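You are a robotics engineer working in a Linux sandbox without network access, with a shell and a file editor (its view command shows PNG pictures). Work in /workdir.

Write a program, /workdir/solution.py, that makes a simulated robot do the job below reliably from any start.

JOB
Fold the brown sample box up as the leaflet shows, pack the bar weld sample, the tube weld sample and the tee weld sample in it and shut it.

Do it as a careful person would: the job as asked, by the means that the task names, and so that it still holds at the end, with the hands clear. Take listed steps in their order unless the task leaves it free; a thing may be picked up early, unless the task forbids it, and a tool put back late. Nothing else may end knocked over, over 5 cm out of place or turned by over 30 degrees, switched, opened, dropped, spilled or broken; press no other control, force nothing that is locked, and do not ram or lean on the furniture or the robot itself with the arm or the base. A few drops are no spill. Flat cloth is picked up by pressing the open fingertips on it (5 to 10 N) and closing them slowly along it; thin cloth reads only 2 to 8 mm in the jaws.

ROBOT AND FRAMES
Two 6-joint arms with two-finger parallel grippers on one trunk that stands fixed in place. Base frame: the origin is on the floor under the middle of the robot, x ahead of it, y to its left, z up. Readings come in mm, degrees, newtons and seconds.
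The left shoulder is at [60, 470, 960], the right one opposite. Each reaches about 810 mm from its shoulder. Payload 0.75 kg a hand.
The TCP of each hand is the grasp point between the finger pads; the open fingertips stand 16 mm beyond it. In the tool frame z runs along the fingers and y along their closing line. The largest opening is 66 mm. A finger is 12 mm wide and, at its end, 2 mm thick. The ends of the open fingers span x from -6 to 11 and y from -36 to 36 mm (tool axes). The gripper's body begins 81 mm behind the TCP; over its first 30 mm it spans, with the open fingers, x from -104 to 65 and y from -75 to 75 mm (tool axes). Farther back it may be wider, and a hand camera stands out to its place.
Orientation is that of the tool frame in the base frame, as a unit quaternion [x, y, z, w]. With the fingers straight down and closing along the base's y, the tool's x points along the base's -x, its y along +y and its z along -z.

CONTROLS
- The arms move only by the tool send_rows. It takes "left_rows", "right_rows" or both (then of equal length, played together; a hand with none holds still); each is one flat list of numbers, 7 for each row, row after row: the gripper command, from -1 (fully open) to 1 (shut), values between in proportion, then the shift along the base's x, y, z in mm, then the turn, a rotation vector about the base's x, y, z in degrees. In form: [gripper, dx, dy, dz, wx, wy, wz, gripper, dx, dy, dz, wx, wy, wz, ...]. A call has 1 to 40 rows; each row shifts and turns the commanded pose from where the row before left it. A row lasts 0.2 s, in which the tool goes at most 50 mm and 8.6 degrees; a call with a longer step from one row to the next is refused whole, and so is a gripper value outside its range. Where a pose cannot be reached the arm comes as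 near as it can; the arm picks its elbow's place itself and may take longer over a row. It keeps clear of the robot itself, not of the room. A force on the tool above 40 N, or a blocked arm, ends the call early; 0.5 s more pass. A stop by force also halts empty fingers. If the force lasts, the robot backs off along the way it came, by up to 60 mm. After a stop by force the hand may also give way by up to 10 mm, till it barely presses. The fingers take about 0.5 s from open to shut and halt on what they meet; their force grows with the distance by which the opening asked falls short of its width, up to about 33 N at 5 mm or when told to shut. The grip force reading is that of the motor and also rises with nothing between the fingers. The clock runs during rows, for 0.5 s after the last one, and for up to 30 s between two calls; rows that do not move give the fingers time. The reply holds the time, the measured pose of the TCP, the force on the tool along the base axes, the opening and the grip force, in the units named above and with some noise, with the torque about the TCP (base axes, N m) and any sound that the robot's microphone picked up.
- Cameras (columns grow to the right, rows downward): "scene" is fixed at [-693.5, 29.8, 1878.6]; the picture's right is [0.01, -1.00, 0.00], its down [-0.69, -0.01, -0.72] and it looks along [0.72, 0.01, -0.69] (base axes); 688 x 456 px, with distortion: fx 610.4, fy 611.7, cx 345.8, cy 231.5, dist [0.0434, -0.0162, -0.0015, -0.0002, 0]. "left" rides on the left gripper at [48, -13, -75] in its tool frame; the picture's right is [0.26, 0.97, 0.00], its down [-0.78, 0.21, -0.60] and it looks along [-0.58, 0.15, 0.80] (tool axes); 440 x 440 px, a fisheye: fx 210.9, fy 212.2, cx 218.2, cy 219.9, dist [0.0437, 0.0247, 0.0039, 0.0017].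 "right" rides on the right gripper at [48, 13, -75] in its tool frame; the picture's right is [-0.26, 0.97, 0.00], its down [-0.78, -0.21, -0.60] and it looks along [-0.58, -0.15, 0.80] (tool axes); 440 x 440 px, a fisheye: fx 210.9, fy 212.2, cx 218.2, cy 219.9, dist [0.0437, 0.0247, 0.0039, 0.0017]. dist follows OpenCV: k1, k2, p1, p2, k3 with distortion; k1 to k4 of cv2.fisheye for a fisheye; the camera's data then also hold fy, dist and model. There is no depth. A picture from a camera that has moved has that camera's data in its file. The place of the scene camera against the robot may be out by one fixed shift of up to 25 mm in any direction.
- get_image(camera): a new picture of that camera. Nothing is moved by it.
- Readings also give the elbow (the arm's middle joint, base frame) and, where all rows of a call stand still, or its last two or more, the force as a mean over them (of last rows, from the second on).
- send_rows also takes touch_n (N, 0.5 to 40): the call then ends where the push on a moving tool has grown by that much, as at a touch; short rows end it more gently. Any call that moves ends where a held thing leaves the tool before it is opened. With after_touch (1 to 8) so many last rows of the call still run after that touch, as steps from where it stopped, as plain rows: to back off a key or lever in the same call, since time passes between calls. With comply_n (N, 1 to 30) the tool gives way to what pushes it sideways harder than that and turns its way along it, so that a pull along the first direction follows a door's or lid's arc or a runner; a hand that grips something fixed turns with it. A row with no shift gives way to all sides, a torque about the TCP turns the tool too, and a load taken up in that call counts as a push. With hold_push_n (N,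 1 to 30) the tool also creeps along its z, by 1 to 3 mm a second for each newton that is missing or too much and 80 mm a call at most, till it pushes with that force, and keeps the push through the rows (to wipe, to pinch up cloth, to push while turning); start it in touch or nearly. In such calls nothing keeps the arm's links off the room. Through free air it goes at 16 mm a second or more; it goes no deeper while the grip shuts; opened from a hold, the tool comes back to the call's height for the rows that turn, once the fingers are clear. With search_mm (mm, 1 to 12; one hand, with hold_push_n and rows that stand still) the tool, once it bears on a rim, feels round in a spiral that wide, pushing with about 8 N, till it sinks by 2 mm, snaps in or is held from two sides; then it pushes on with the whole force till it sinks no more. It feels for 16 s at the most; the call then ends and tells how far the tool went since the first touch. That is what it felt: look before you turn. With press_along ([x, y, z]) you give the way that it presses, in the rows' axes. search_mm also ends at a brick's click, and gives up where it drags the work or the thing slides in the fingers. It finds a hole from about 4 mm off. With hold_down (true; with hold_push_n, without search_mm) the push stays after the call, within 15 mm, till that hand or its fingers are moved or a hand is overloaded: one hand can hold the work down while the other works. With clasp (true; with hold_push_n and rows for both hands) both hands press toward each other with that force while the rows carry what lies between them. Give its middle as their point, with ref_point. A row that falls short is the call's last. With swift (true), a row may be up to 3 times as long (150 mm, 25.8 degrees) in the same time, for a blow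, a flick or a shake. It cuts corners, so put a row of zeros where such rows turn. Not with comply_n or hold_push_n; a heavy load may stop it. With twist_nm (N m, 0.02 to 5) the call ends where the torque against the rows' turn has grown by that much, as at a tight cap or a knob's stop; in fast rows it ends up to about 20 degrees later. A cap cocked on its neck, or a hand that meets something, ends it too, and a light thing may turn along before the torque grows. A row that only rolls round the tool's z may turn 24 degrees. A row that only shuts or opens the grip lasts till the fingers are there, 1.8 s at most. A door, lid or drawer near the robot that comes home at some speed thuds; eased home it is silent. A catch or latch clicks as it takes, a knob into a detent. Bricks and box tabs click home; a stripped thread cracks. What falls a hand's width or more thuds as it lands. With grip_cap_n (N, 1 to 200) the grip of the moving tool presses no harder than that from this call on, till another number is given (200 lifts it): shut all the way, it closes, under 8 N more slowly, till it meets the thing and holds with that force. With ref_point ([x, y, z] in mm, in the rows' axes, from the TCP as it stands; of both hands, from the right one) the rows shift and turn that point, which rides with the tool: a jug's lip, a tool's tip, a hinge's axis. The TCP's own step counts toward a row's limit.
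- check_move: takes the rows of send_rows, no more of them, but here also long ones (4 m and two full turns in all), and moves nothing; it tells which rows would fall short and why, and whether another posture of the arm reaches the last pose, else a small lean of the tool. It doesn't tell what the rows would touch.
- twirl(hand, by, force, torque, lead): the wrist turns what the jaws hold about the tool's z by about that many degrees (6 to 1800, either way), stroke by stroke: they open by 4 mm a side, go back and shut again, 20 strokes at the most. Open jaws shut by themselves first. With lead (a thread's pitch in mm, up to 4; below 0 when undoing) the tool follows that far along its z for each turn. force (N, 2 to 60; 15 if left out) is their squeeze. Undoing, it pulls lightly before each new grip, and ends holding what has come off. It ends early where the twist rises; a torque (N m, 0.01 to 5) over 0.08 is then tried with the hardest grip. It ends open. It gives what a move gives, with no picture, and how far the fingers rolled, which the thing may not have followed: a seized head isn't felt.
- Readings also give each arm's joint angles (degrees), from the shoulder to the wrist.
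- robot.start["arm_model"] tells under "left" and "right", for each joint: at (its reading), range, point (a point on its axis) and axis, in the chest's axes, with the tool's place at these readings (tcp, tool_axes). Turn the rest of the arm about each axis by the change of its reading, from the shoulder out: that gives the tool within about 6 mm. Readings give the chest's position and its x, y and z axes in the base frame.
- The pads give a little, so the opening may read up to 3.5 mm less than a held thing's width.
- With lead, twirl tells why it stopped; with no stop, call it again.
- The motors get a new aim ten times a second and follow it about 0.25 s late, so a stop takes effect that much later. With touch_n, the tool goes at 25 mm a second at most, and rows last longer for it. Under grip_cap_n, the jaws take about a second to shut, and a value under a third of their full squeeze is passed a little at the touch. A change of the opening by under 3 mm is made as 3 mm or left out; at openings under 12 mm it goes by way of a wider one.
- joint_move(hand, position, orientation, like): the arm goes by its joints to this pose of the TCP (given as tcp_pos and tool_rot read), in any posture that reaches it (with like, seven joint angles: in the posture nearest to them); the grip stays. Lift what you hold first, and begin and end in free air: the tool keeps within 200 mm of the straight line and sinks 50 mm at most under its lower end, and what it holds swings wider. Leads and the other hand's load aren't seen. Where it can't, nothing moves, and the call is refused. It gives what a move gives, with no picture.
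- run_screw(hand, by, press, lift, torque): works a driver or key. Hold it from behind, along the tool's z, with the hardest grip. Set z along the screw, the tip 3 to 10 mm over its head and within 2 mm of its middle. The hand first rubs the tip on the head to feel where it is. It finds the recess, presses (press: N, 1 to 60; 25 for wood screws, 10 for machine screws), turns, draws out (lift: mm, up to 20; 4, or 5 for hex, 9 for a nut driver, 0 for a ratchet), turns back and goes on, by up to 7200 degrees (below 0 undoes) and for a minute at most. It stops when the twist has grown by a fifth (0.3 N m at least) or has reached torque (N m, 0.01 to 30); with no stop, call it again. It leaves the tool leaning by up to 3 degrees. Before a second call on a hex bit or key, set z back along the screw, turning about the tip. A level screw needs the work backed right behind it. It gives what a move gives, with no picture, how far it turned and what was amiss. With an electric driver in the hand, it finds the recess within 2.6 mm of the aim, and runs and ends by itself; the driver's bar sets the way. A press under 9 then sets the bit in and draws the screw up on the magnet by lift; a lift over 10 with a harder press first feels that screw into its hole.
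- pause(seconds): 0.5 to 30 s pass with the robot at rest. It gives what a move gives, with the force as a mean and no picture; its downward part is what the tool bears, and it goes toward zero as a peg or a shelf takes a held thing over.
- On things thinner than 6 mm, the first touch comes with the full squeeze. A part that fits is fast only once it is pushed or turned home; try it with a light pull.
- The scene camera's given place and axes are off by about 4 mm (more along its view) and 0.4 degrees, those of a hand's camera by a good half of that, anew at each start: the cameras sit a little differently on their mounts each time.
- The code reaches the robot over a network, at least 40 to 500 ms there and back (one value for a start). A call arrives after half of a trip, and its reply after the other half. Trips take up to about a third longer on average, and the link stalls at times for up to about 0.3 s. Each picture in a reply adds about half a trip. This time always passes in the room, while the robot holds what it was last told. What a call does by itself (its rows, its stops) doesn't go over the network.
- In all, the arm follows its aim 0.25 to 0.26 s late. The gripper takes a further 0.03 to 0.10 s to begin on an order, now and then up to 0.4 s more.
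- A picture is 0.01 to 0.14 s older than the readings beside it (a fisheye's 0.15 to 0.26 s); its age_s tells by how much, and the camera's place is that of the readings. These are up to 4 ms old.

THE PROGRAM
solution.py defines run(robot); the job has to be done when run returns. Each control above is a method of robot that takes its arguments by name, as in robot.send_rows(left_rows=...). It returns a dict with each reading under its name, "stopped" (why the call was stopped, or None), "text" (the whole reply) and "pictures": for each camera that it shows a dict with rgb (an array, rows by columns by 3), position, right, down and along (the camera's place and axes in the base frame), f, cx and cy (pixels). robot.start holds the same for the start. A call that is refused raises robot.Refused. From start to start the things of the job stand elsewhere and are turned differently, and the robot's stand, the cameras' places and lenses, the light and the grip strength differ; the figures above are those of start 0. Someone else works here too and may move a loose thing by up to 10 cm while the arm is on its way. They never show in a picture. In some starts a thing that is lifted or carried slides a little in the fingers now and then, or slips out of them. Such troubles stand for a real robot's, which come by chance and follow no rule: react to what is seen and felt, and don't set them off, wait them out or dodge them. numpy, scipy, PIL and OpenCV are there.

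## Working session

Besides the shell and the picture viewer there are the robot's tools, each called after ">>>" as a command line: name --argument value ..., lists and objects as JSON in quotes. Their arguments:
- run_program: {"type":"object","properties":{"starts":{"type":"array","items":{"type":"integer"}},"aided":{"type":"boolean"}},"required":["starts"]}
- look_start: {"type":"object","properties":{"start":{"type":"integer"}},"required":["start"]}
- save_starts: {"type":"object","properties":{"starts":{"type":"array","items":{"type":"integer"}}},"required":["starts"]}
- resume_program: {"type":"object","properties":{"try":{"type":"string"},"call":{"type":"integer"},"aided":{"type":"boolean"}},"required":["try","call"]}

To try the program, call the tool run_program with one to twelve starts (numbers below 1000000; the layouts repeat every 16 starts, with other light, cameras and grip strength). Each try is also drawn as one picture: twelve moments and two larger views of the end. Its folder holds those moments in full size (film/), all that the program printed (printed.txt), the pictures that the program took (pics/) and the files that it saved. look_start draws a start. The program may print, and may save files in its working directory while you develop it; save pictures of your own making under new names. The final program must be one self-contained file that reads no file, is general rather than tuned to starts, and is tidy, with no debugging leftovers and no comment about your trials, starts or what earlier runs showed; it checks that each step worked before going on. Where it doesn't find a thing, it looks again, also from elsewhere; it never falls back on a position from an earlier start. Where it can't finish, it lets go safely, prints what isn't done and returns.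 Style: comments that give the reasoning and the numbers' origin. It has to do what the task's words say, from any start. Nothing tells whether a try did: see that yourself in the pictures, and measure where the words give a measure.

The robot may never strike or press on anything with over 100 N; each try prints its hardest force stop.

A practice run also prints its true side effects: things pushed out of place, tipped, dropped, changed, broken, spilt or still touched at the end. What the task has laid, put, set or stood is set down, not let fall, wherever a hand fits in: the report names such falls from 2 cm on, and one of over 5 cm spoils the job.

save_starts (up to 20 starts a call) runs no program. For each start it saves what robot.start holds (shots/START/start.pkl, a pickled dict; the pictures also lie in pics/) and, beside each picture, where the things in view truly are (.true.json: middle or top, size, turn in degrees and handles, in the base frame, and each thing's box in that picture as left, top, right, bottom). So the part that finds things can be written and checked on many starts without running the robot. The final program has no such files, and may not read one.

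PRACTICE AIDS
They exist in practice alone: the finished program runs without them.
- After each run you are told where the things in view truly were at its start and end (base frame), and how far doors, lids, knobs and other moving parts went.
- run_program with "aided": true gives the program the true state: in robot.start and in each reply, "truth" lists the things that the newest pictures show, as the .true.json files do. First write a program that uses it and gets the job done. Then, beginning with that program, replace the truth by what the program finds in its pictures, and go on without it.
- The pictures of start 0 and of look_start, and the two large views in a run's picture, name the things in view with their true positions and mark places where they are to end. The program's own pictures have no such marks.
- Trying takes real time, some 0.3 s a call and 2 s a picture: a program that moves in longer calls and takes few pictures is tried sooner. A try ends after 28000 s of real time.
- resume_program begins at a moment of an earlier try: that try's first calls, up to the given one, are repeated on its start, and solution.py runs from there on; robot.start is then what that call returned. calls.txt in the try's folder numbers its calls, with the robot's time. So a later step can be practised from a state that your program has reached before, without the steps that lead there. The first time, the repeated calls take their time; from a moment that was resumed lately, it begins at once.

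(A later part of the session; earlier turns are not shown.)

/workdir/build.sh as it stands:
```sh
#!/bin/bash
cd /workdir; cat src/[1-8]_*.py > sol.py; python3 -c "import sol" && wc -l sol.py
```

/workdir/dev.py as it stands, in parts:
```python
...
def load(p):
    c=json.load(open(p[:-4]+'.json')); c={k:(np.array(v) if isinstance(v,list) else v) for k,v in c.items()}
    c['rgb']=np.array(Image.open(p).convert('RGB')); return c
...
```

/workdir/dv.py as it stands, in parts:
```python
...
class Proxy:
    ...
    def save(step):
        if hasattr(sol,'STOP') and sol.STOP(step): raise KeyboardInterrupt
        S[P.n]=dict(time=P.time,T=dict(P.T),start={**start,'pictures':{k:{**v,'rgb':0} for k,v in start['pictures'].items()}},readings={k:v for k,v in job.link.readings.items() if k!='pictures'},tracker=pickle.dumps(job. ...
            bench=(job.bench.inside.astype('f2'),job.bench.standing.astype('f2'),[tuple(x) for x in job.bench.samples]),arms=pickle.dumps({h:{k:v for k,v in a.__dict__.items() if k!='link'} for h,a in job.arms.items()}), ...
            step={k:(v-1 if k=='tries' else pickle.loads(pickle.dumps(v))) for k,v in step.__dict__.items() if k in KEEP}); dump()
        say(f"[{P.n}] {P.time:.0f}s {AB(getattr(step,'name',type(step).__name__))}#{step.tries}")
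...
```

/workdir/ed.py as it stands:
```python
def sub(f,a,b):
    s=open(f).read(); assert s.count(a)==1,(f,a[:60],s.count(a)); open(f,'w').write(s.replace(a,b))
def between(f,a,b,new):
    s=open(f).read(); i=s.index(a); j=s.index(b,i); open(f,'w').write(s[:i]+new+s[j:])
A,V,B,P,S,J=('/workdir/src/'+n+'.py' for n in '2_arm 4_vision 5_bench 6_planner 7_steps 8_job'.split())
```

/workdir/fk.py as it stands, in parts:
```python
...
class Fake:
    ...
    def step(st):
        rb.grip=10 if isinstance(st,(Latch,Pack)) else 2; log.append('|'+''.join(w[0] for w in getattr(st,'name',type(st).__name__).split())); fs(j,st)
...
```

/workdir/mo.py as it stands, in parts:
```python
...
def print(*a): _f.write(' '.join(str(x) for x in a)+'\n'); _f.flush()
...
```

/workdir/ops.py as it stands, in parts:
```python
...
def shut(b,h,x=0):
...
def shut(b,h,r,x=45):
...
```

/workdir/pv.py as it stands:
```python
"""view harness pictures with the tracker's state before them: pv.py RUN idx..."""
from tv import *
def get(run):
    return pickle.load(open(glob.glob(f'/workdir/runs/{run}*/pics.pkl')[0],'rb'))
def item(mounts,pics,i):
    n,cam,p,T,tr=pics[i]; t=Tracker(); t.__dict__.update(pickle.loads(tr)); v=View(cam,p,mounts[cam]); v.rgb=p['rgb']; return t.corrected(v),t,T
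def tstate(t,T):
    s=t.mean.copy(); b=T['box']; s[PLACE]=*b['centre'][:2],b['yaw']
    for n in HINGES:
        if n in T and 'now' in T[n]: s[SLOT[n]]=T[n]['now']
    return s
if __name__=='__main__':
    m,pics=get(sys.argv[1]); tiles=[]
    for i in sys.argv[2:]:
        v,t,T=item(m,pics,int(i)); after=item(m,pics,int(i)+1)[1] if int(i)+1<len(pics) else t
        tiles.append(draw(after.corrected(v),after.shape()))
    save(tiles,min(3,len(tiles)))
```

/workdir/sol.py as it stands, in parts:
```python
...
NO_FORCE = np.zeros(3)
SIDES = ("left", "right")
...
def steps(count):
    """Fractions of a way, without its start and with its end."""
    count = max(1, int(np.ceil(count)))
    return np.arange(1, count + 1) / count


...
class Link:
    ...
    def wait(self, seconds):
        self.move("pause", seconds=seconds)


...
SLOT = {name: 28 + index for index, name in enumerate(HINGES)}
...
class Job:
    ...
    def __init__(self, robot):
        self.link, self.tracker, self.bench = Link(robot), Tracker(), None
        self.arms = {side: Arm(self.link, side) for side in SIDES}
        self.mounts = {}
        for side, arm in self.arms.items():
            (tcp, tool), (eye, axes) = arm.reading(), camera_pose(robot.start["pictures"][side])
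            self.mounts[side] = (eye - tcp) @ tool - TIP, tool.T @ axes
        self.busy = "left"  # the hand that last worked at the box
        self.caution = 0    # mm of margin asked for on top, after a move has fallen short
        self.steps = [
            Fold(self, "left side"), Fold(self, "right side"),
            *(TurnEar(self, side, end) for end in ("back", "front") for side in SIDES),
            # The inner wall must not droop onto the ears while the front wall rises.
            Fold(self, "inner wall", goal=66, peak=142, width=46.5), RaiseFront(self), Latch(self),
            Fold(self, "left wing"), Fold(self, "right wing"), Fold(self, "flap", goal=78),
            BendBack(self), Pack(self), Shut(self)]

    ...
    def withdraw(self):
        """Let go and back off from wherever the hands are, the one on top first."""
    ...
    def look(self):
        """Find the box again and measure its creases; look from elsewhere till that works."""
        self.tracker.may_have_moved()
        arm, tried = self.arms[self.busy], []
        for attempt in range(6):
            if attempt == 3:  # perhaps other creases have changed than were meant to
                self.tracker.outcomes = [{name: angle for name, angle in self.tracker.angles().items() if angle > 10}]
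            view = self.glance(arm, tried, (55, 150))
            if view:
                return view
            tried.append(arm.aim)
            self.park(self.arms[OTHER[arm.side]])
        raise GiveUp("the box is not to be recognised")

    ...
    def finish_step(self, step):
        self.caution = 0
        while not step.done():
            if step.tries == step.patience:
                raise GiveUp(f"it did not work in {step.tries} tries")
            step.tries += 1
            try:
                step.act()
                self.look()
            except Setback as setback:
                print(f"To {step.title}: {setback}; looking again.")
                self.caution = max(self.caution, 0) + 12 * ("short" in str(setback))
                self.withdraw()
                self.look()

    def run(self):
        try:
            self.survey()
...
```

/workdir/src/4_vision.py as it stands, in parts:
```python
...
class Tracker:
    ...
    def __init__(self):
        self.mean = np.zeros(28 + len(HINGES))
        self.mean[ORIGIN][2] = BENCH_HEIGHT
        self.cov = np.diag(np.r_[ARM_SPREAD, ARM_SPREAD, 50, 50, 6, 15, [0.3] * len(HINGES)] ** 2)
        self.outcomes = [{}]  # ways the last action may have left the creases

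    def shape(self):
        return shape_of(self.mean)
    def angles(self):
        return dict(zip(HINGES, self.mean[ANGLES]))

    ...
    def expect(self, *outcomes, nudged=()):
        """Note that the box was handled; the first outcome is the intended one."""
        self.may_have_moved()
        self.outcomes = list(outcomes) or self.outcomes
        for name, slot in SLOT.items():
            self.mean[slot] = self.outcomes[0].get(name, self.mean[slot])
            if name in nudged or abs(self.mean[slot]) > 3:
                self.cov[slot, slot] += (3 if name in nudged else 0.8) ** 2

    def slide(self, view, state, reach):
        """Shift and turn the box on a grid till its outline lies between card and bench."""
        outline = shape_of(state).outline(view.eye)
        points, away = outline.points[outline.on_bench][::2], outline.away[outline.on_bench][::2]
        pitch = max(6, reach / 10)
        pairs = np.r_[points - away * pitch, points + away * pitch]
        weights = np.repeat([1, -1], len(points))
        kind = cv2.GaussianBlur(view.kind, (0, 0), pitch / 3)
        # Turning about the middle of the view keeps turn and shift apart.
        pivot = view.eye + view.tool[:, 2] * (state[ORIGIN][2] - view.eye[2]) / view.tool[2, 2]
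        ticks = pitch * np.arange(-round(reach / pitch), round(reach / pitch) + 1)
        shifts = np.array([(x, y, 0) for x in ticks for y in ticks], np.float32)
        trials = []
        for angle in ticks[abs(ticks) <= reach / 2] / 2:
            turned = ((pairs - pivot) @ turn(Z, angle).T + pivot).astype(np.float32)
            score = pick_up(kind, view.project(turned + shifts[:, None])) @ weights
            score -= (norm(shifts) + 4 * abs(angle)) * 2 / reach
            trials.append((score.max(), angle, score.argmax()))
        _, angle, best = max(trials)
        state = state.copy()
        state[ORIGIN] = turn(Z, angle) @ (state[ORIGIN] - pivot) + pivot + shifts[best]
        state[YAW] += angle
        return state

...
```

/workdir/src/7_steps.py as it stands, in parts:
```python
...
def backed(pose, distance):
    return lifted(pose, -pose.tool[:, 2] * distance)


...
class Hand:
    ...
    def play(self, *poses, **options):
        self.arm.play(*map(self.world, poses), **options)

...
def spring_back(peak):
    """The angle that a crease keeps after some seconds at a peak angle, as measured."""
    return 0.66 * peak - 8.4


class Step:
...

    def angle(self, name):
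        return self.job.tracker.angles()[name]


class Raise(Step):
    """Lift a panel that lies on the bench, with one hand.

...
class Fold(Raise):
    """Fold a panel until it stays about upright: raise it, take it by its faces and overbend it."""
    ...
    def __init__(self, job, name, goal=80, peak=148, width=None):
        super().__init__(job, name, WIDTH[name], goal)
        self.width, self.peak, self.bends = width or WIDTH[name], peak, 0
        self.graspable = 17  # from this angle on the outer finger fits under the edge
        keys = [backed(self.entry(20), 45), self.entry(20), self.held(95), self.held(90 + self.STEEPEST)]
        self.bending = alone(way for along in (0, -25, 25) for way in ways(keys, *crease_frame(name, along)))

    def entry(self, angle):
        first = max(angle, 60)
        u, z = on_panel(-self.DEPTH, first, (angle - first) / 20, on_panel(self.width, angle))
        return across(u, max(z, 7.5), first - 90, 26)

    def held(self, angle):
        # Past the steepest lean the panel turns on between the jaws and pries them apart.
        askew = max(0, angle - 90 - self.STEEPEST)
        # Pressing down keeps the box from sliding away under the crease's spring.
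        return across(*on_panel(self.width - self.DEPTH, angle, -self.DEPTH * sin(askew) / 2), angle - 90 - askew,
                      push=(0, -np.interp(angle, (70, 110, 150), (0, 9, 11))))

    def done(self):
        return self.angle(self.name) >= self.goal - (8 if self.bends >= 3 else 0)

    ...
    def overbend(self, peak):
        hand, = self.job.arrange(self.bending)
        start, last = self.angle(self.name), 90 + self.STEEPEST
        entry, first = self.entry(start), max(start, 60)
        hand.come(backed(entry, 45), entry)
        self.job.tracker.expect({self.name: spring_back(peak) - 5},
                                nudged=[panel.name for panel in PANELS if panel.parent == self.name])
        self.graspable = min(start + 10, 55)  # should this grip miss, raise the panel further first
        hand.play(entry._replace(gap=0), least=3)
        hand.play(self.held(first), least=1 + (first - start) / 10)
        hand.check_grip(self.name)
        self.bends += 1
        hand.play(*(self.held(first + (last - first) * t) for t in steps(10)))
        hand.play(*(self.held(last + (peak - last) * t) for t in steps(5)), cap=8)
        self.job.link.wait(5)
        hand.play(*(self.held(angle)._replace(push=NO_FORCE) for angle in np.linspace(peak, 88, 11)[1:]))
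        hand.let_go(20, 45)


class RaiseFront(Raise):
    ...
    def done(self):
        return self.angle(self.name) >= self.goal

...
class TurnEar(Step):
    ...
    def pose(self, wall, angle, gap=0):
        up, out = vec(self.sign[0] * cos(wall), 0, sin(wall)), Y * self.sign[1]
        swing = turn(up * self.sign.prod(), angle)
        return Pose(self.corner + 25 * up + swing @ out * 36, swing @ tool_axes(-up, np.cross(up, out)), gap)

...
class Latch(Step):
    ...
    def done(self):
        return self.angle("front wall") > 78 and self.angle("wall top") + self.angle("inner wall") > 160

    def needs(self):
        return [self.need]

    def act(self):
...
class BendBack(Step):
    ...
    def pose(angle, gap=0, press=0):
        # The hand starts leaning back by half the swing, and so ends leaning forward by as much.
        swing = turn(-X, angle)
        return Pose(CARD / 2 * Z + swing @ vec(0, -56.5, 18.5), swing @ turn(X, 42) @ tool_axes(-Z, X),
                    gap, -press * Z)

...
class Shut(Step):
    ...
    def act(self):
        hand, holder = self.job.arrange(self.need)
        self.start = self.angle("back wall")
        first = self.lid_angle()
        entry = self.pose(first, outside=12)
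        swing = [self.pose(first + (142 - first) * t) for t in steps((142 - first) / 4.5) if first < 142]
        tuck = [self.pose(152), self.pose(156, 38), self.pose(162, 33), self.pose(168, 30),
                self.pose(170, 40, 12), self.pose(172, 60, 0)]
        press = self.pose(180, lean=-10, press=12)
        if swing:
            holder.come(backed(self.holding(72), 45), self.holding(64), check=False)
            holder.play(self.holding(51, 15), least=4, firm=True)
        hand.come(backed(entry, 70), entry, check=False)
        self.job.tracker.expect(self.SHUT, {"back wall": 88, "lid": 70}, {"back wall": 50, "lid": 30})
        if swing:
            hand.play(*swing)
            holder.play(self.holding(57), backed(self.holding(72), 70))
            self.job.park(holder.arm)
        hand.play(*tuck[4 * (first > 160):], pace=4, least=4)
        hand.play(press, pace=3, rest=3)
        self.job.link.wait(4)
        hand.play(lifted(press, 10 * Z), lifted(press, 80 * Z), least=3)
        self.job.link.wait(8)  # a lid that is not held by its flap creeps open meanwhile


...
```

```bash
cd /workdir && ./o 055 | cut -c1-200
```

```text
== 055_start2
resume ('/workdir/runs/051_start2/states.pkl', 299) 681.2 681.6
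[299] 682s lw#1
  look 314 @365,257,-18 e-5,2,0 lw=26(-7) lfe=90(-7) wt=85(+9) rfe=90(-9)
[314] 716s lw#2
  move l 361,260,-18 > 376,260,-33
  look 325 @379,257,-33 e-5,0,0 lw=26(-4) lfe=90(-8) wt=85(+8) rfe=90(-9)
  look 341 @387,253,-33 e-5,0,0 lw=84(-2) wt=85(+8) rfe=90(-8)
[341] 774s rw#1
  look 356 @390,248,-32 e-5,-1,0 rfe=90(-7) rw=11(+1)
[356] 804s rw#2
  look 371 @386,250,-32 e-5,-1,1 rfe=90(-7) rw=32(+0)
[371] 835s rw#3
  move l 382,252,-31 > 397,117,14
  look 380 @401,115,13 e-2,4,0 lfe=90(-9) rfe=90(-7) rw=32(+0)
  look 397 @400,115,13 e-2,5,0 lfe=90(-9) rfe=90(-8) rw=86(-1)
[397] 894s flap#1
  look 410 @403,111,13 e-3,3,0 lfe=90(-8) rfe=90(-7) flap=25(-1)
[410] 926s flap#2
  look 425 @408,107,13 e-3,4,1 lfe=90(-7) rfe=90(-7) flap=88(+1)
[425] 962s BendBack#1
  move l 404,110,14 > 434,125,-16
  look 436 @438,121,-16 e-4,3,0 bw=-0(+0) lfe=90(-8) rfe=90(-8)
  look 448 @439,123,-16 e-5,3,0 bw=38(-1) lfe=90(-8) iw=95(+8) rfe=90(-8)
[448] 1016s Pack#1
  move l 435,127,-16 > 345,112,-8
  look 459 @348,108,-9 e-4,2,0 lfe=90(-8) iw=95(+8) rfe=90(-8)
  look 476 @349,108,-9 e-4,0,0 lfe=90(-8) iw=95(+11) rfe=90(-7)
[476] 1072s Pack#2
  look 494 @349,108,-9 e-3,0,1 lfe=90(-8) iw=95(+11) rfe=90(-7)
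[494] 1106s Pack#3
  look 511 @349,108,-9 e-3,1,1 lfe=90(-7) iw=95(+13)
[511] 1138s Shut#1
  unexplained 529 (55,)
  unexplained 529 (150,)
  look 531 @349,108,-9 e-3,0,1 bw=50(-2) lfe=90(-8) lid=54(+2) iw=95(+15) rfe=90(-7)
[531] 1204s Shut#2
  541 stopped in row 9 (left hand): the force on the tool passed its limit at 40 N (th
! 541 To shut the lid: stopped in row 9 (left hand): the force on the tool passed its limit at 40 N (the readings are from after the stop); the commanded pose is now the measured one; looking again.
  look 548 @352,87,1 e-4,1,1 bw=50(+18) lid=56(-20) wt=87(-9) iw=92(+19)
[548] 1240s Shut#3
  move l 348,88,2 > 348,133,-5
  unexplained 560 (55,)
  unexplained 560 (150,)
  unexplained 562 (55,)
  unexplained 562 (150,)
  unexplained 565 (55,)
  unexplained 565 (150,)
  look 568 @350,128,-5 e-3,-3,1 bw=40(+13) lw=88(-13) lid=54(-17) wt=87(+11) rbe=86(+29) iw=92(+21) flap=93(+16) rw=88(+12)
  578 stopped in row 12 (left hand): the force on the tool passed its limit at 41 N (t
! 578 To shut the lid: stopped in row 12 (left hand): the force on the tool passed its limit at 41 N (the readings are from after the stop); the commanded pose is now the measured one; looking again.
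  look 585 @353,103,6 e-8,-1,1 ls=90(+7) bw=40(+31) lw=88(-13) lid=56(-28) wt=87(+9) rbe=87(+29) iw=92(+20) flap=93(+13) rw=88(+10)
[585] 1338s Shut#4
  move l 345,101,7 > 345,116,-8
  unexplained 595 (55,)
  unexplained 595 (150,)
  unexplained 597 (55,)
  unexplained 597 (150,)
  unexplained 599 (55,)
  unexplained 599 (150,)
  look 601 @350,116,-8 e-4,10,1 bw=45(+14) lw=88(-13) lid=53(-14) wt=87(+10) rbe=86(-16) rs=89(-17) iw=92(+21) flap=93(+15) rw=86(+30)
  611 stopped in row 10 (left hand): the force on the tool passed its limit at 40 N (t
! 611 To shut the lid: stopped in row 10 (left hand): the force on the tool passed its limit at 40 N (the readings are from after the stop); the commanded pose is now the measured one; looking again.
  look 618 @356,100,-3 e-10,-3,1 bw=45(+24) lw=88(-13) lid=56(-28) wt=87(+8) rbe=87(-13) rs=90(-11) iw=92(+20) flap=93(+11) rw=87(+29)
! 618 Stopped: it did not work in 4 tries. Not done: shut the lid.
end 622 1438s cpu41 lbe=87 ls=90 bw=52 lw=88 lfe=90 lid=56 fw=89 wt=87 rbe=87 rs=90 iw=92 rfe=90 flap=93 rw=87
```

```bash
cd /workdir && ./o 055 trace | awk '/\[511\]/{f=1} f' | cut -c1-170 | head -42; ./o 055 trace | awk '/\[341\]/{f=1} f' | cut -c1-130 | sed -n 5,18p; sed -n '/^def shut(b,h,r/,$p' ops.py | cut -c1-260
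```

```text
# [511] 1138s Shut#1
#  hands [('l', '-45,82,0', 1), ('r', '55,-82,0', 1)] 29
512 travel:1834 r e1,1,2 F1,1,3 g0.0 
513 come:1155 r e-2,-1,2 F-4,-8,5 g0.0 
514 trim:331 r e-0,2,0 F-5,-8,3 g0.0 
515 trim:331 r e1,2,2 F1,2,2 g0.0 
516 act:1600 r e0,-0,-0 F-5,-9,24 g0.0 fw=91
517 travel:1834 l e1,2,-0 F2,1,3 g65.8 
518 come:1155 l e-0,0,2 F2,1,5 g65.8 
519 trim:331 l e-0,-1,-0 F-0,-1,4 g65.8 bar=396,97,751,81
520 act:1604 l e1,3,-4 F-6,13,1 g66.0 lw=87 lid=53 bar=396,97,751,82 tub=301,115,753,-98
521 act:1605 r e3,3,-1 F3,9,-6 g0.0 lbe=90 fw=89
522 travel:1834 r e1,2,3 F1,1,-5 g66.0 
523 act:1607 l e-1,0,-3 F7,-10,-3 g60.3 lid=83 flap=95 rw=88
524 act:1608 l e-4,6,-5 F5,-5,8 g66.0 lid=92 flap=92
525 act:1609 
526 act:1610 l e1,1,-4 F0,-1,-5 g66.0 lid=66
527 act:1611 
528 travel:1834 l e1,3,4 F-0,-1,-5 g66.0 lbe=87 lid=54
529 view_of:1890 pic30 
#   unexplained 529 (55,)
#   unexplained 529 (150,)
530 travel:1834 l e2,1,-1 F6,-6,1 g66.0 bw=50
531 view_of:1890 pic31 
#   look 531 @349,108,-9 e-3,0,1 bw=50(-2) lfe=90(-8) lid=54(+2) iw=95(+15) rfe=90(-7)
# [531] 1204s Shut#2
#  hands [('l', '-45,82,0', 1), ('r', '55,-82,0', 1)] 28
532 travel:1834 r e-1,2,-2 F-5,-8,4 g0.0 
533 come:1155 r e2,1,0 F-5,-9,4 g0.0 
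534 trim:331 r e2,1,-0 F2,2,1 g0.0 
535 trim:331 r e1,0,-0 F7,9,-8 g0.0 
536 act:1600 r e-1,-1,0 F-0,-4,22 g0.0 fw=91
537 travel:1834 l e1,2,-0 F-7,7,-3 g66.0 
538 come:1155 l e3,1,2 F0,-1,4 g66.0 @=349,109,-9
539 trim:331 l e0,1,-1 F3,-2,2 g66.0 
540 trim:331 l e-1,-1,-2 F9,-6,-1 g66.0 
541 act:1604 l e2,16,20 F4,-7,4 g66.0 stopped in row 9 (left hand): the force on the tool passed its limit at 40 N (th lid=60 wt=88 iw=92 @=352,87,1 bar=400,84,751,92 tub
# ! 541 To shut the lid: stopped in row 9 (left hand): the force on the tool passed its limit at 40 N (the readings are from after the stop); the commanded pose is now th
542 withdraw:1857 l e1,-1,0 F7,-10,1 g66.0 
543 withdraw:1858 l e0,-4,8 F-3,4,-5 g66.0 fw=89 bar=399,83,751,92 tee=350,95,753,-89
544 withdraw:1857 r e20,3,21 F-0,-2,-5 g17.9 lid=56
545 withdraw:1858 r e24,11,37 F1,2,-6 g17.9 
#  confirm @387,253,-33 e-5,-1,0 wt=85(+8) rfe=90(-8) rw=0(-0)
344 come:1155 l e-3,4,-0 F1,1,3 g52.0 
345 trim:331 l e-1,-2,-3 F-14,-6,3 g52.0 
346 trim:331 l e-0,-0,-2 F0,1,-3 g52.0 
347 pinch:1276 l e0,-0,-0 F-6,-2,18 g52.4 
348 pinch:1281 l e-2,-0,-0 F6,2,25 g46.0 @=390,251,-33
349 roll:1288 l e-7,-1,-2 F10,2,16 g44.4 rw=26 @=384,255,-33
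350 roll:1288 l e-6,2,-8 F-1,-2,19 g27.6 rw=11 @=390,251,-33
351 pinch:1301 
352 pinch:1303 l e-1,2,-2 F1,1,7 g24.6 @=391,251,-33
353 pinch:1304 l e-0,1,-1 F0,2,-5 g37.0 @=389,251,-33t1
354 pinch:1306 l e-1,2,-4 F-0,-0,-5 g65.8 @=390,248,-32
355 travel:1834 l e-0,1,-1 F11,2,1 g65.8 
356 view_of:1890 pic7 
def shut(b,h,r,x=45):
    B,R=b.box(); k=Cut(r,B(-55,-81.5,0),-R@Y,[(-30,50,-60),(25,60,-60)]); kat=lambda u,z,F=(0,0):k.at(u,z,-60,0,-1,None,F)
    r.fly(*kat(14,64)[:3]); r.fix(1.5); r.firm=True; r.play([kat(14,51,(0,-15))],n=4,tag='hold'); r.firm=False
    B,R=b.box(); t=b.T['back wall']['now']; c=Cut(h,B(x,81.5,0),R@Y,[(-140,90,-35),(0,175,0),(125,52,25)])
    def at(a,l,g=66,off=1.5,F=(0,0),s=125): return c.at(*lidpt(min(a,90),max(0,a-90),s,off+max(0,(152-s)*sin(90+l-a))),l,g,-1,F=F)
    p,Rt,g,_=at(t,-35,off=12); h.fly(p-Rt[:,2]*70,Rt,66,height=980); h.play([(p,Rt)],15,tag=None); h.fix()
    lean=lambda a:np.interp(a,[38,75,100,135],[-35,-15,0,25])
    for a0,a1 in ((t,90),(90,115),(115,142)): h.play([at(a,lean(a)) for a in np.linspace(a0,a1,9)[1:]],tag=f'lid {a1}')
    r.play([kat(14,56),kat(-30,75)],tag='off'); park(b,r); h.play([at(152,25)],5,tag='152')
    b.pic(h.h); h.play([at(156,25,38)],n=4,tag='guide'); h.play([at(162,25,33),at(168,25,30)],3,tag='enter'); b.pic(h.h)
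    h.play([at(170,12,40),at(172,0,60)],4,tag='free'); h.play([at(180,-10,66,F=(0,-8))],3,still=3,tag='press'); h.play([at(180,-10,66,F=(0,-16))],n=2,still=5,tag='press'); b.pic(h.h); b.wait(5)
    print('held',b.angles()); p,Rt=h.aimed(); h.play([(p+Z*80,Rt)],10,tag='up'); b.wait(10); b.pic('scene'); b.wait(20); b.pic(h.h)
```

```bash
cd /workdir && python3 - <<'E'
from pv import *
m,p=get('055'); print([(i,x[0]) for i,x in enumerate(p) if x[0]>505])
idx=[i for i,x in enumerate(p) if x[0] in (511,529,531)]
tiles=[]
for i in idx:
    v,t,T=item(m,p,i); tiles.append(v.rgb)
from PIL import Image
Image.fromarray(np.hstack(tiles)).save('v/a.png')
E
```

```text
[(29, 511), (30, 529), (31, 531), (32, 548), (33, 551), (34, 560), (35, 562), (36, 565), (37, 568), (38, 585), (39, 588), (40, 595), (41, 597), (42, 599), (43, 601), (44, 618)]
```

View /workdir/v/a.png

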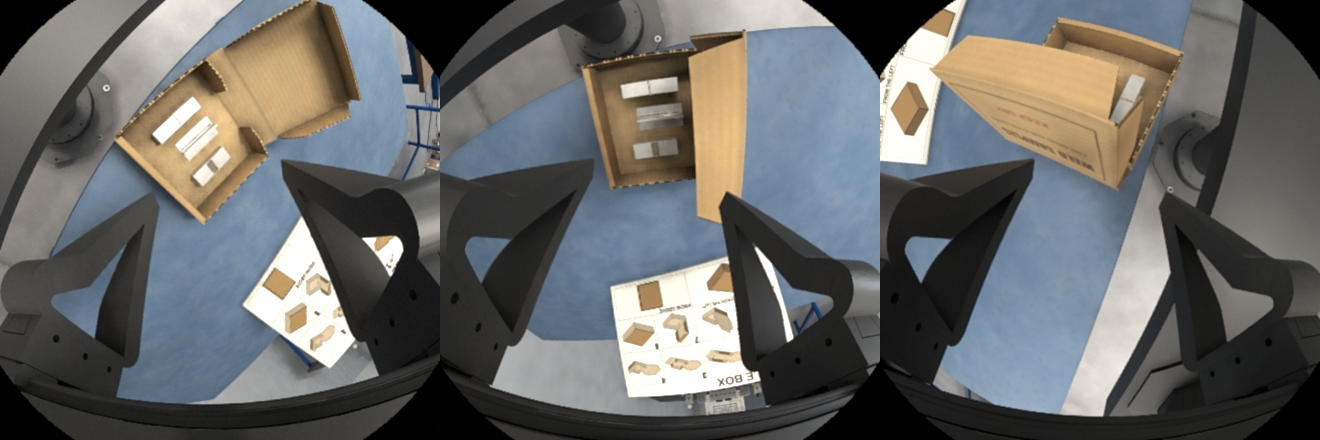

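```bash
cd /workdir && ls runs/047*/ runs/046*/ | head -30; cut -c1-230 runs/047*/out.txt | tail -32; grep -h "flap\|wing" runs/04[4-6]*/out.txt | cut -c1-200 | tail -12
```

```text
runs/046_start1/:
calls.txt
film
film.png
hist.pkl
out.txt
pics
printed.txt
solution.py

runs/047_start1/:
calls.txt
film
film.png
hist.pkl
out.txt
pics
printed.txt
solution.py
610 r hold err [-0.7 -1.3 -0.7] 1d F [ -6 -10  25] gap 0.0 | 385,197,0 fw=91 rfe=91
615 l lid 90 err [-0.1  0.6  0.8] 0d F [-9  6 -2] gap 66.1 | 385,197,0 wt=85 lbe=89 rbe=89 lid=6
616 l lid 115 err [1.  3.8 2.5] 1d F [-9  9 -1] gap 66.1 | 385,197,0 lbe=90 lid=22
617 l lid 142 err [1.4 1.2 1.5] 1d F [-11  14   1] gap 66.1 | 385,197,0 lid=51 rlw=86
618 r off err [ 4.1  1.3 -1.9] 0d F [ 7 10 -7] gap 0.0 | 385,197,0 fw=89 wt=84 rfe=90 rbe=90
620 l 152 err [0.8 2.  1.8] 1d F [-11  13   1] gap 66.1 | 385,197,0 bw=90 lid=61 rlw=87
621 PIC left 385,197,0 
622 l guide err [ 0.3 -2.4  3.2] 1d F [ 14 -16  -2] gap 38.1 | 386,197,0 lid=66 lf=92
623 l enter err [ 0.7 -2.5  1.1] 1d F [-11  12   3] gap 31.1 | 385,197,0 lid=78 lf=96
624 PIC left 385,197,0 
625 l free err [2.8 1.4 1.9] 1d F [ 10 -11  -3] gap 60.2 | 385,198,0 lid=81
626 l press err [-0.5  3.6 -4.8] 1d F [ 9 -9  0] gap 65.8 | 385,198,0 lid=92 rlw=88 lf=88
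627 l press err [-0.4  4.3 -4.8] 1d F [ 4 -4  4] gap 65.5 | 385,198,0 lid=93
628 PIC left 385,198,0 
held 385,198,0 ls=90 rs=90 lf=87
630 l up err [2.6 2.6 0.6] 1d F [ 0  0 -6] gap 66.1 | 384,199,0 bw=87 rbe=89 lid=92
632 PIC scene 384,199,0 
634 PIC left 384,199,0 lbe=89
636 PIC scene 384,199,0 
```

```bash
cd /workdir && grep -h "lf=\|lw=" runs/04[3-7]*/out.txt | cut -c1-170 | grep -v "^[0-9]* l roll\|close" | head -40; grep -n "flap\|rw=\|lw=" runs/055*/trace.txt | grep -v "^[0-9]*:#" | cut -c1-150 | tail -22; python3 - <<'E'
import pickle
m,p=pickle.load(open('/workdir/runs/055_start2/pics.pkl','rb')); T=p[30][3]; print(T['flap']); print(T['lid'])
E
```

```text
452 l push err [-7.9 -1.  -3.1] 2d F [ 1  3 12] gap 14.8 | 381,103,6 rlw=104
held 380,103,6 rlw=103
454 l back err [ 3.2 -2.   4.3] 1d F [-1 -1 -5] gap 14.8 | 382,109,4 rlw=71
469 l open err [ 3.7 -4.4  3.7] 1d F [ 4 -2 -4] gap 55.4 | 386,69,3 lbe=84 rbe=83 lf=19
479 l back 0 err [4.6 6.1 4. ] 0d F [ 4  2 16] gap 26.9 | 391,54,3 lf=29
481 l open err [ 0.6 -0.3 -1.1] 0d F [-1 -2 -5] gap 53.5 | 390,54,2 lf=33
held 391,59,2 lf=112
492 l back 0 err [-0.5  3.9  1.3] 1d F [ 3 -2  5] gap 2.2 | 393,58,3 lf=90
493 l leave err [ 0.2  3.6 -2.2] 0d F [ 0  1 -5] gap 14.3 | 393,48,2 bw=1 lid=2 lf=64
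499 l grip err [-1.7 -1.2  0.5] 0d F [ 3 -1  0] gap 2.0 | 392,45,2 bw=0 lid=0 lf=63
501 l push err [ -5.1 -10.3   0.8] 2d F [-1 -4 21] gap 14.8 | 382,25,1 lf=148
503 l back err [-0.2 -1.7  2.1] 0d F [ 7 -4 -5] gap 16.2 | 383,19,0 lf=80
519 l push err [-1.1  1.4 -0.9] 0d F [-1  0  0] gap 16.8 | 390,132,0 rlw=147
521 l back err [-0.9  0.1  0.1] 0d F [-1 -1 -5] gap 24.1 | 387,129,3 rlw=84
611 l lid 90 err [-3.2  1.8  1.7] 1d F [-7  8  1] gap 66.1 | 378,96,-1 lbe=87 bw=56 rbe=87 lid=2 lf=89
612 l lid 115 err [-2.1  1.8  0.3] 1d F [-7 11  1] gap 66.1 | 374,26,-2 lbe=86 bw=50 rbe=86 lf=93
616 l guide err [-4.9 -3.7 -1.6] 1d F [ 10 -12  -4] gap 38.6 | 362,-100,-4 bw=30 lid=-2 lf=85
617 l enter err [-3.2  1.1 -0.3] 1d F [-9 12  4] gap 30.5 | 362,-112,-5 bw=21 lid=-1 lf=96
619 l free err [-4.5 -3.4 -1.5] 1d F [  9 -10  -3] gap 59.9 | 362,-116,-5 bw=27 lid=-3 lf=85
617 l lid 142 err [1.4 1.2 1.5] 1d F [-11  14   1] gap 66.1 | 385,197,0 lid=51 rlw=86
620 l 152 err [0.8 2.  1.8] 1d F [-11  13   1] gap 66.1 | 385,197,0 bw=90 lid=61 rlw=87
622 l guide err [ 0.3 -2.4  3.2] 1d F [ 14 -16  -2] gap 38.1 | 386,197,0 lid=66 lf=92
623 l enter err [ 0.7 -2.5  1.1] 1d F [-11  12   3] gap 31.1 | 385,197,0 lid=78 lf=96
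626 l press err [-0.5  3.6 -4.8] 1d F [ 9 -9  0] gap 65.8 | 385,198,0 lid=92 rlw=88 lf=88
held 385,198,0 ls=90 rs=90 lf=87
114:387 overbend:1355 l e-0,1,-1 F12,-3,-5 g1.8 rw=59 @=401,116,13
115:388 overbend:1358 l e-3,2,-1 F1,0,15 g1.8 rw=132 @=400,118,14
116:389 overbend:1359 l e-4,2,-3 F2,-0,12 g6.7 rw=153
117:390 overbend:1360 rw=155
118:391 overbend:1361 l e-22,4,-7 F1,-2,0 g3.0 stopped in row 4 (left hand): the held thing left the tool; the commanded pose i rw=125 @=398,119,14
119:392 overbend:1361 l e-2,-1,4 F-7,4,2 g2.5 rw=86 @=400,116,13t2
134:403 roll:1288 l e0,-2,-1 F-7,13,25 g43.0 flap=26 @=402,116,13
135:404 roll:1288 l e0,-0,-2 F-5,12,20 g39.1 flap=55
136:405 pinch:1301 flap=51 @=402,113,13
138:407 pinch:1304 l e1,0,-0 F5,-5,-6 g47.8 flap=25 @=403,111,13
151:416 overbend:1354 l e3,-2,1 F-8,4,13 g10.1 flap=21 @=406,110,13
152:417 overbend:1355 l e3,-1,0 F-1,3,-3 g1.8 flap=58 @=407,108,13
153:418 overbend:1358 l e2,-6,-1 F-2,5,20 g2.1 flap=134 @=410,106,14
154:419 overbend:1359 l e1,-7,-3 F-1,4,13 g6.9 flap=156
156:421 overbend:1361 l e2,-3,-1 F5,-5,-6 g2.5 flap=88 @=408,107,13
277:520 act:1604 l e1,3,-4 F-6,13,1 g66.0 lw=87 lid=53 bar=396,97,751,82 tub=301,115,753,-98
280:523 act:1607 l e-1,0,-3 F7,-10,-3 g60.3 lid=83 flap=95 rw=88
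281:524 act:1608 l e-4,6,-5 F5,-5,8 g66.0 lid=92 flap=92
316:550 travel:1834 l e-2,-0,-0 F-9,10,3 g26.0 bw=41 lid=62 flap=103
325:558 let_go:1178 l e0,1,0 F0,0,-5 g19.8 flap=93
366:587 travel:1834 l e-0,-1,-0 F-9,10,1 g25.8 bw=45 lid=61 flap=100
373:593 let_go:1178 l e-2,-1,-1 F1,-0,-6 g20.0 lid=53 flap=93 rw=86
{'name': 'brown sample box lid flap', 'centre': [358.0, 163.0, 921.0], 'handles': [[356.0, 151.0, 918.0]], 'moves': 'turns', 'axis': [0.99, -0.15, 0.0], 'pivot': [361.0, 182.0, 927.0], 'now': 92.2, 'shut_open': [90.0, 0.0]}
{'name': 'brown sample box lid', 'centre': [364.0, 201.0, 853.0], 'moves': 'turns', 'axis': [0.99, -0.15, 0.0], 'pivot': [366.0, 219.0, 778.0], 'now': 54.1, 'shut_open': [90.0, 0.0]}
```

```bash
cd /workdir && python3 - <<'E'
from pv import *
m,p=get('051_start9'); im=p[3][2]['rgb']
from PIL import Image
import glob
fs=sorted(glob.glob('runs/047_start1/pics/*left.png')); print(fs)
a=Image.open('start0/pics/000_scene.png'); print(a.size)
ims=[Image.open(f).convert('RGB') for f in fs[-4:]]
W=Image.new('RGB',(440*len(ims),440))
for i,x in enumerate(ims): W.paste(x,(440*i,0))
W.save('v/a.png')
E
```

```text
['runs/047_start1/pics/701_left.png', 'runs/047_start1/pics/704_left.png', 'runs/047_start1/pics/708_left.png', 'runs/047_start1/pics/715_left.png']
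(688, 456)
```

View /workdir/v/a.png

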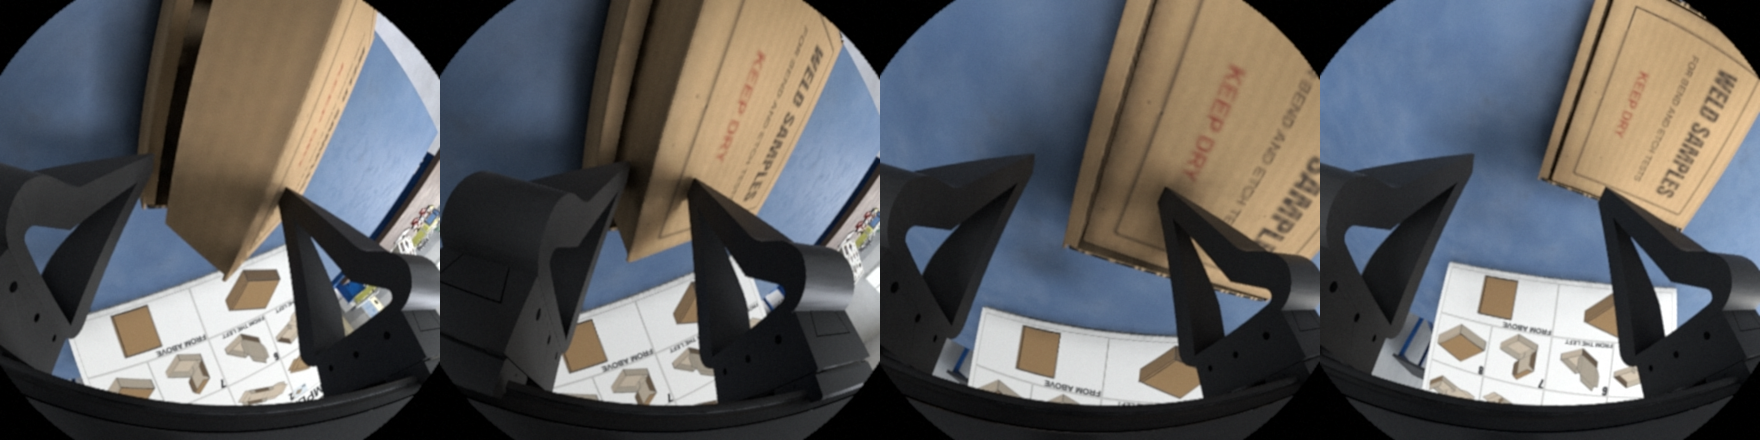

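```bash
cd /workdir
python3 - <<'E'
from ed import *
sub(S,'''        start, last = self.angle(self.name), 90 + self.STEEPEST
''','''        start, last = self.angle(self.name), min(peak, 90 + self.STEEPEST)
''')
sub(S,'''        hand.play(*(self.held(first + (last - first) * t) for t in steps(10)))
        hand.play(*(self.held(last + (peak - last) * t) for t in steps(5)), cap=8)
        self.job.link.wait(5)
        hand.play(*(self.held(angle)._replace(push=NO_FORCE) for angle in np.linspace(peak, 88, 11)[1:]))
''','''        hand.play(*(self.held(first + (last - first) * t) for t in steps(10)))
        if peak > last:
            hand.play(*(self.held(last + (peak - last) * t) for t in steps(5)), cap=8)
        self.job.link.wait(5)
        hand.play(*(self.held(angle)._replace(push=NO_FORCE)
                    for angle in np.linspace(peak, spring_back(peak), 11)[1:]))
''')
sub(S,"self.held(95), self.held(90 + self.STEEPEST)]","self.held(95), self.held(min(peak, 90 + self.STEEPEST))]")
sub(S,"        keys = [backed(self.entry(20), 45), self.entry(20), self.held(95),","        keys = [backed(self.entry(20), 45), self.entry(20), self.held(95),\n               ")
sub(J,'''            Fold(self, "left wing"), Fold(self, "right wing"), Fold(self, "flap", goal=78),
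''','''            # The wings must stand steep enough to pass inside the sides.  The flap is left
            # to spring outward, for its rubbing on the inner wall is what keeps the lid shut.
            *(Fold(self, f"{side} wing", goal=78, peak=141) for side in SIDES),
            Fold(self, "flap", goal=52, peak=114),
''')
sub(S,'''        tuck = [self.pose(152), self.pose(156, 38), self.pose(162, 33), self.pose(168, 30),
                self.pose(170, 40, 12), self.pose(172, 60, 0)]
''','''        tuck = [self.pose(152), self.pose(156, 36), self.pose(162, 31), self.pose(170, 28),
                self.pose(171, 40, 12), self.pose(173, 60, 0)]
''')
sub(S,'{"back wall": 88, "lid": 70}, {"back wall": 50, "lid": 30})','{"back wall": 88, "lid": 70}, {"back wall": 50, "lid": 54},\n                                {"back wall": 50, "lid": 20})')
# freeze latched angles
sub(V,'''        self.outcomes = [{}]  # ways the last action may have left the creases
''','''        self.outcomes = [{}]  # ways the last action may have left the creases
        self.locked = {}      # creases that can no longer move
''')
sub(V,'''            if name in nudged or abs(self.mean[slot]) > 3:
''','''            if name not in self.locked and (name in nudged or abs(self.mean[slot]) > 3):
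''')
sub(V,'''    def slide(self, view, state, reach):''','''    def lock(self, angles):
        self.locked, slots = angles, [SLOT[name] for name in angles]
        self.mean[slots] = list(angles.values())
        self.cov[slots], self.cov[:, slots] = 0, 0
        self.cov[slots, slots] = 0.3 ** 2

    def slide(self, view, state, reach):''')
sub(J,"{name: angle for name, angle in self.tracker.angles().items() if angle > 10}]","{name: angle for name, angle in self.tracker.angles().items()\n                                          if angle > 10 and name not in self.tracker.locked}]")
sub(S,'''    def angle(self, name):
        return self.job.tracker.angles()[name]
''','''    def angle(self, name):
        return self.job.tracker.angles()[name]

    def close(self):
        """Called once the step has been seen to be done."""
''')
sub(S,'''        return self.angle("front wall") > 78 and self.angle("wall top") + self.angle("inner wall") > 160
''','''        return self.angle("front wall") > 78 and self.angle("wall top") + self.angle("inner wall") > 160

    def close(self):
        self.job.tracker.lock(self.LATCHED | {f"{side} {part}": 89.5 for side in SIDES for part in ("side", "front ear")})
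''')
sub(J,'''                self.withdraw()
                self.look()

    def run(self):''','''                self.withdraw()
                self.look()
        step.close()

    def run(self):''')
E
./build.sh; grep -n "LATCHED" src/7_steps.py | cut -c1-140
```

```text
2054 sol.py
338:    LATCHED = {"front wall": 89, "wall top": 86, "inner wall": 94}
365:        self.job.tracker.lock(self.LATCHED | {f"{side} {part}": 89.5 for side in SIDES for part in ("side", "front ear")})
376:        self.job.tracker.expect(self.LATCHED, self.SPRUNG, {name: self.angle(name) for name in self.SPRUNG},
566:        cloud, found = Shape(self.job.tracker.angles() | Latch.LATCHED).cloud(), []
```

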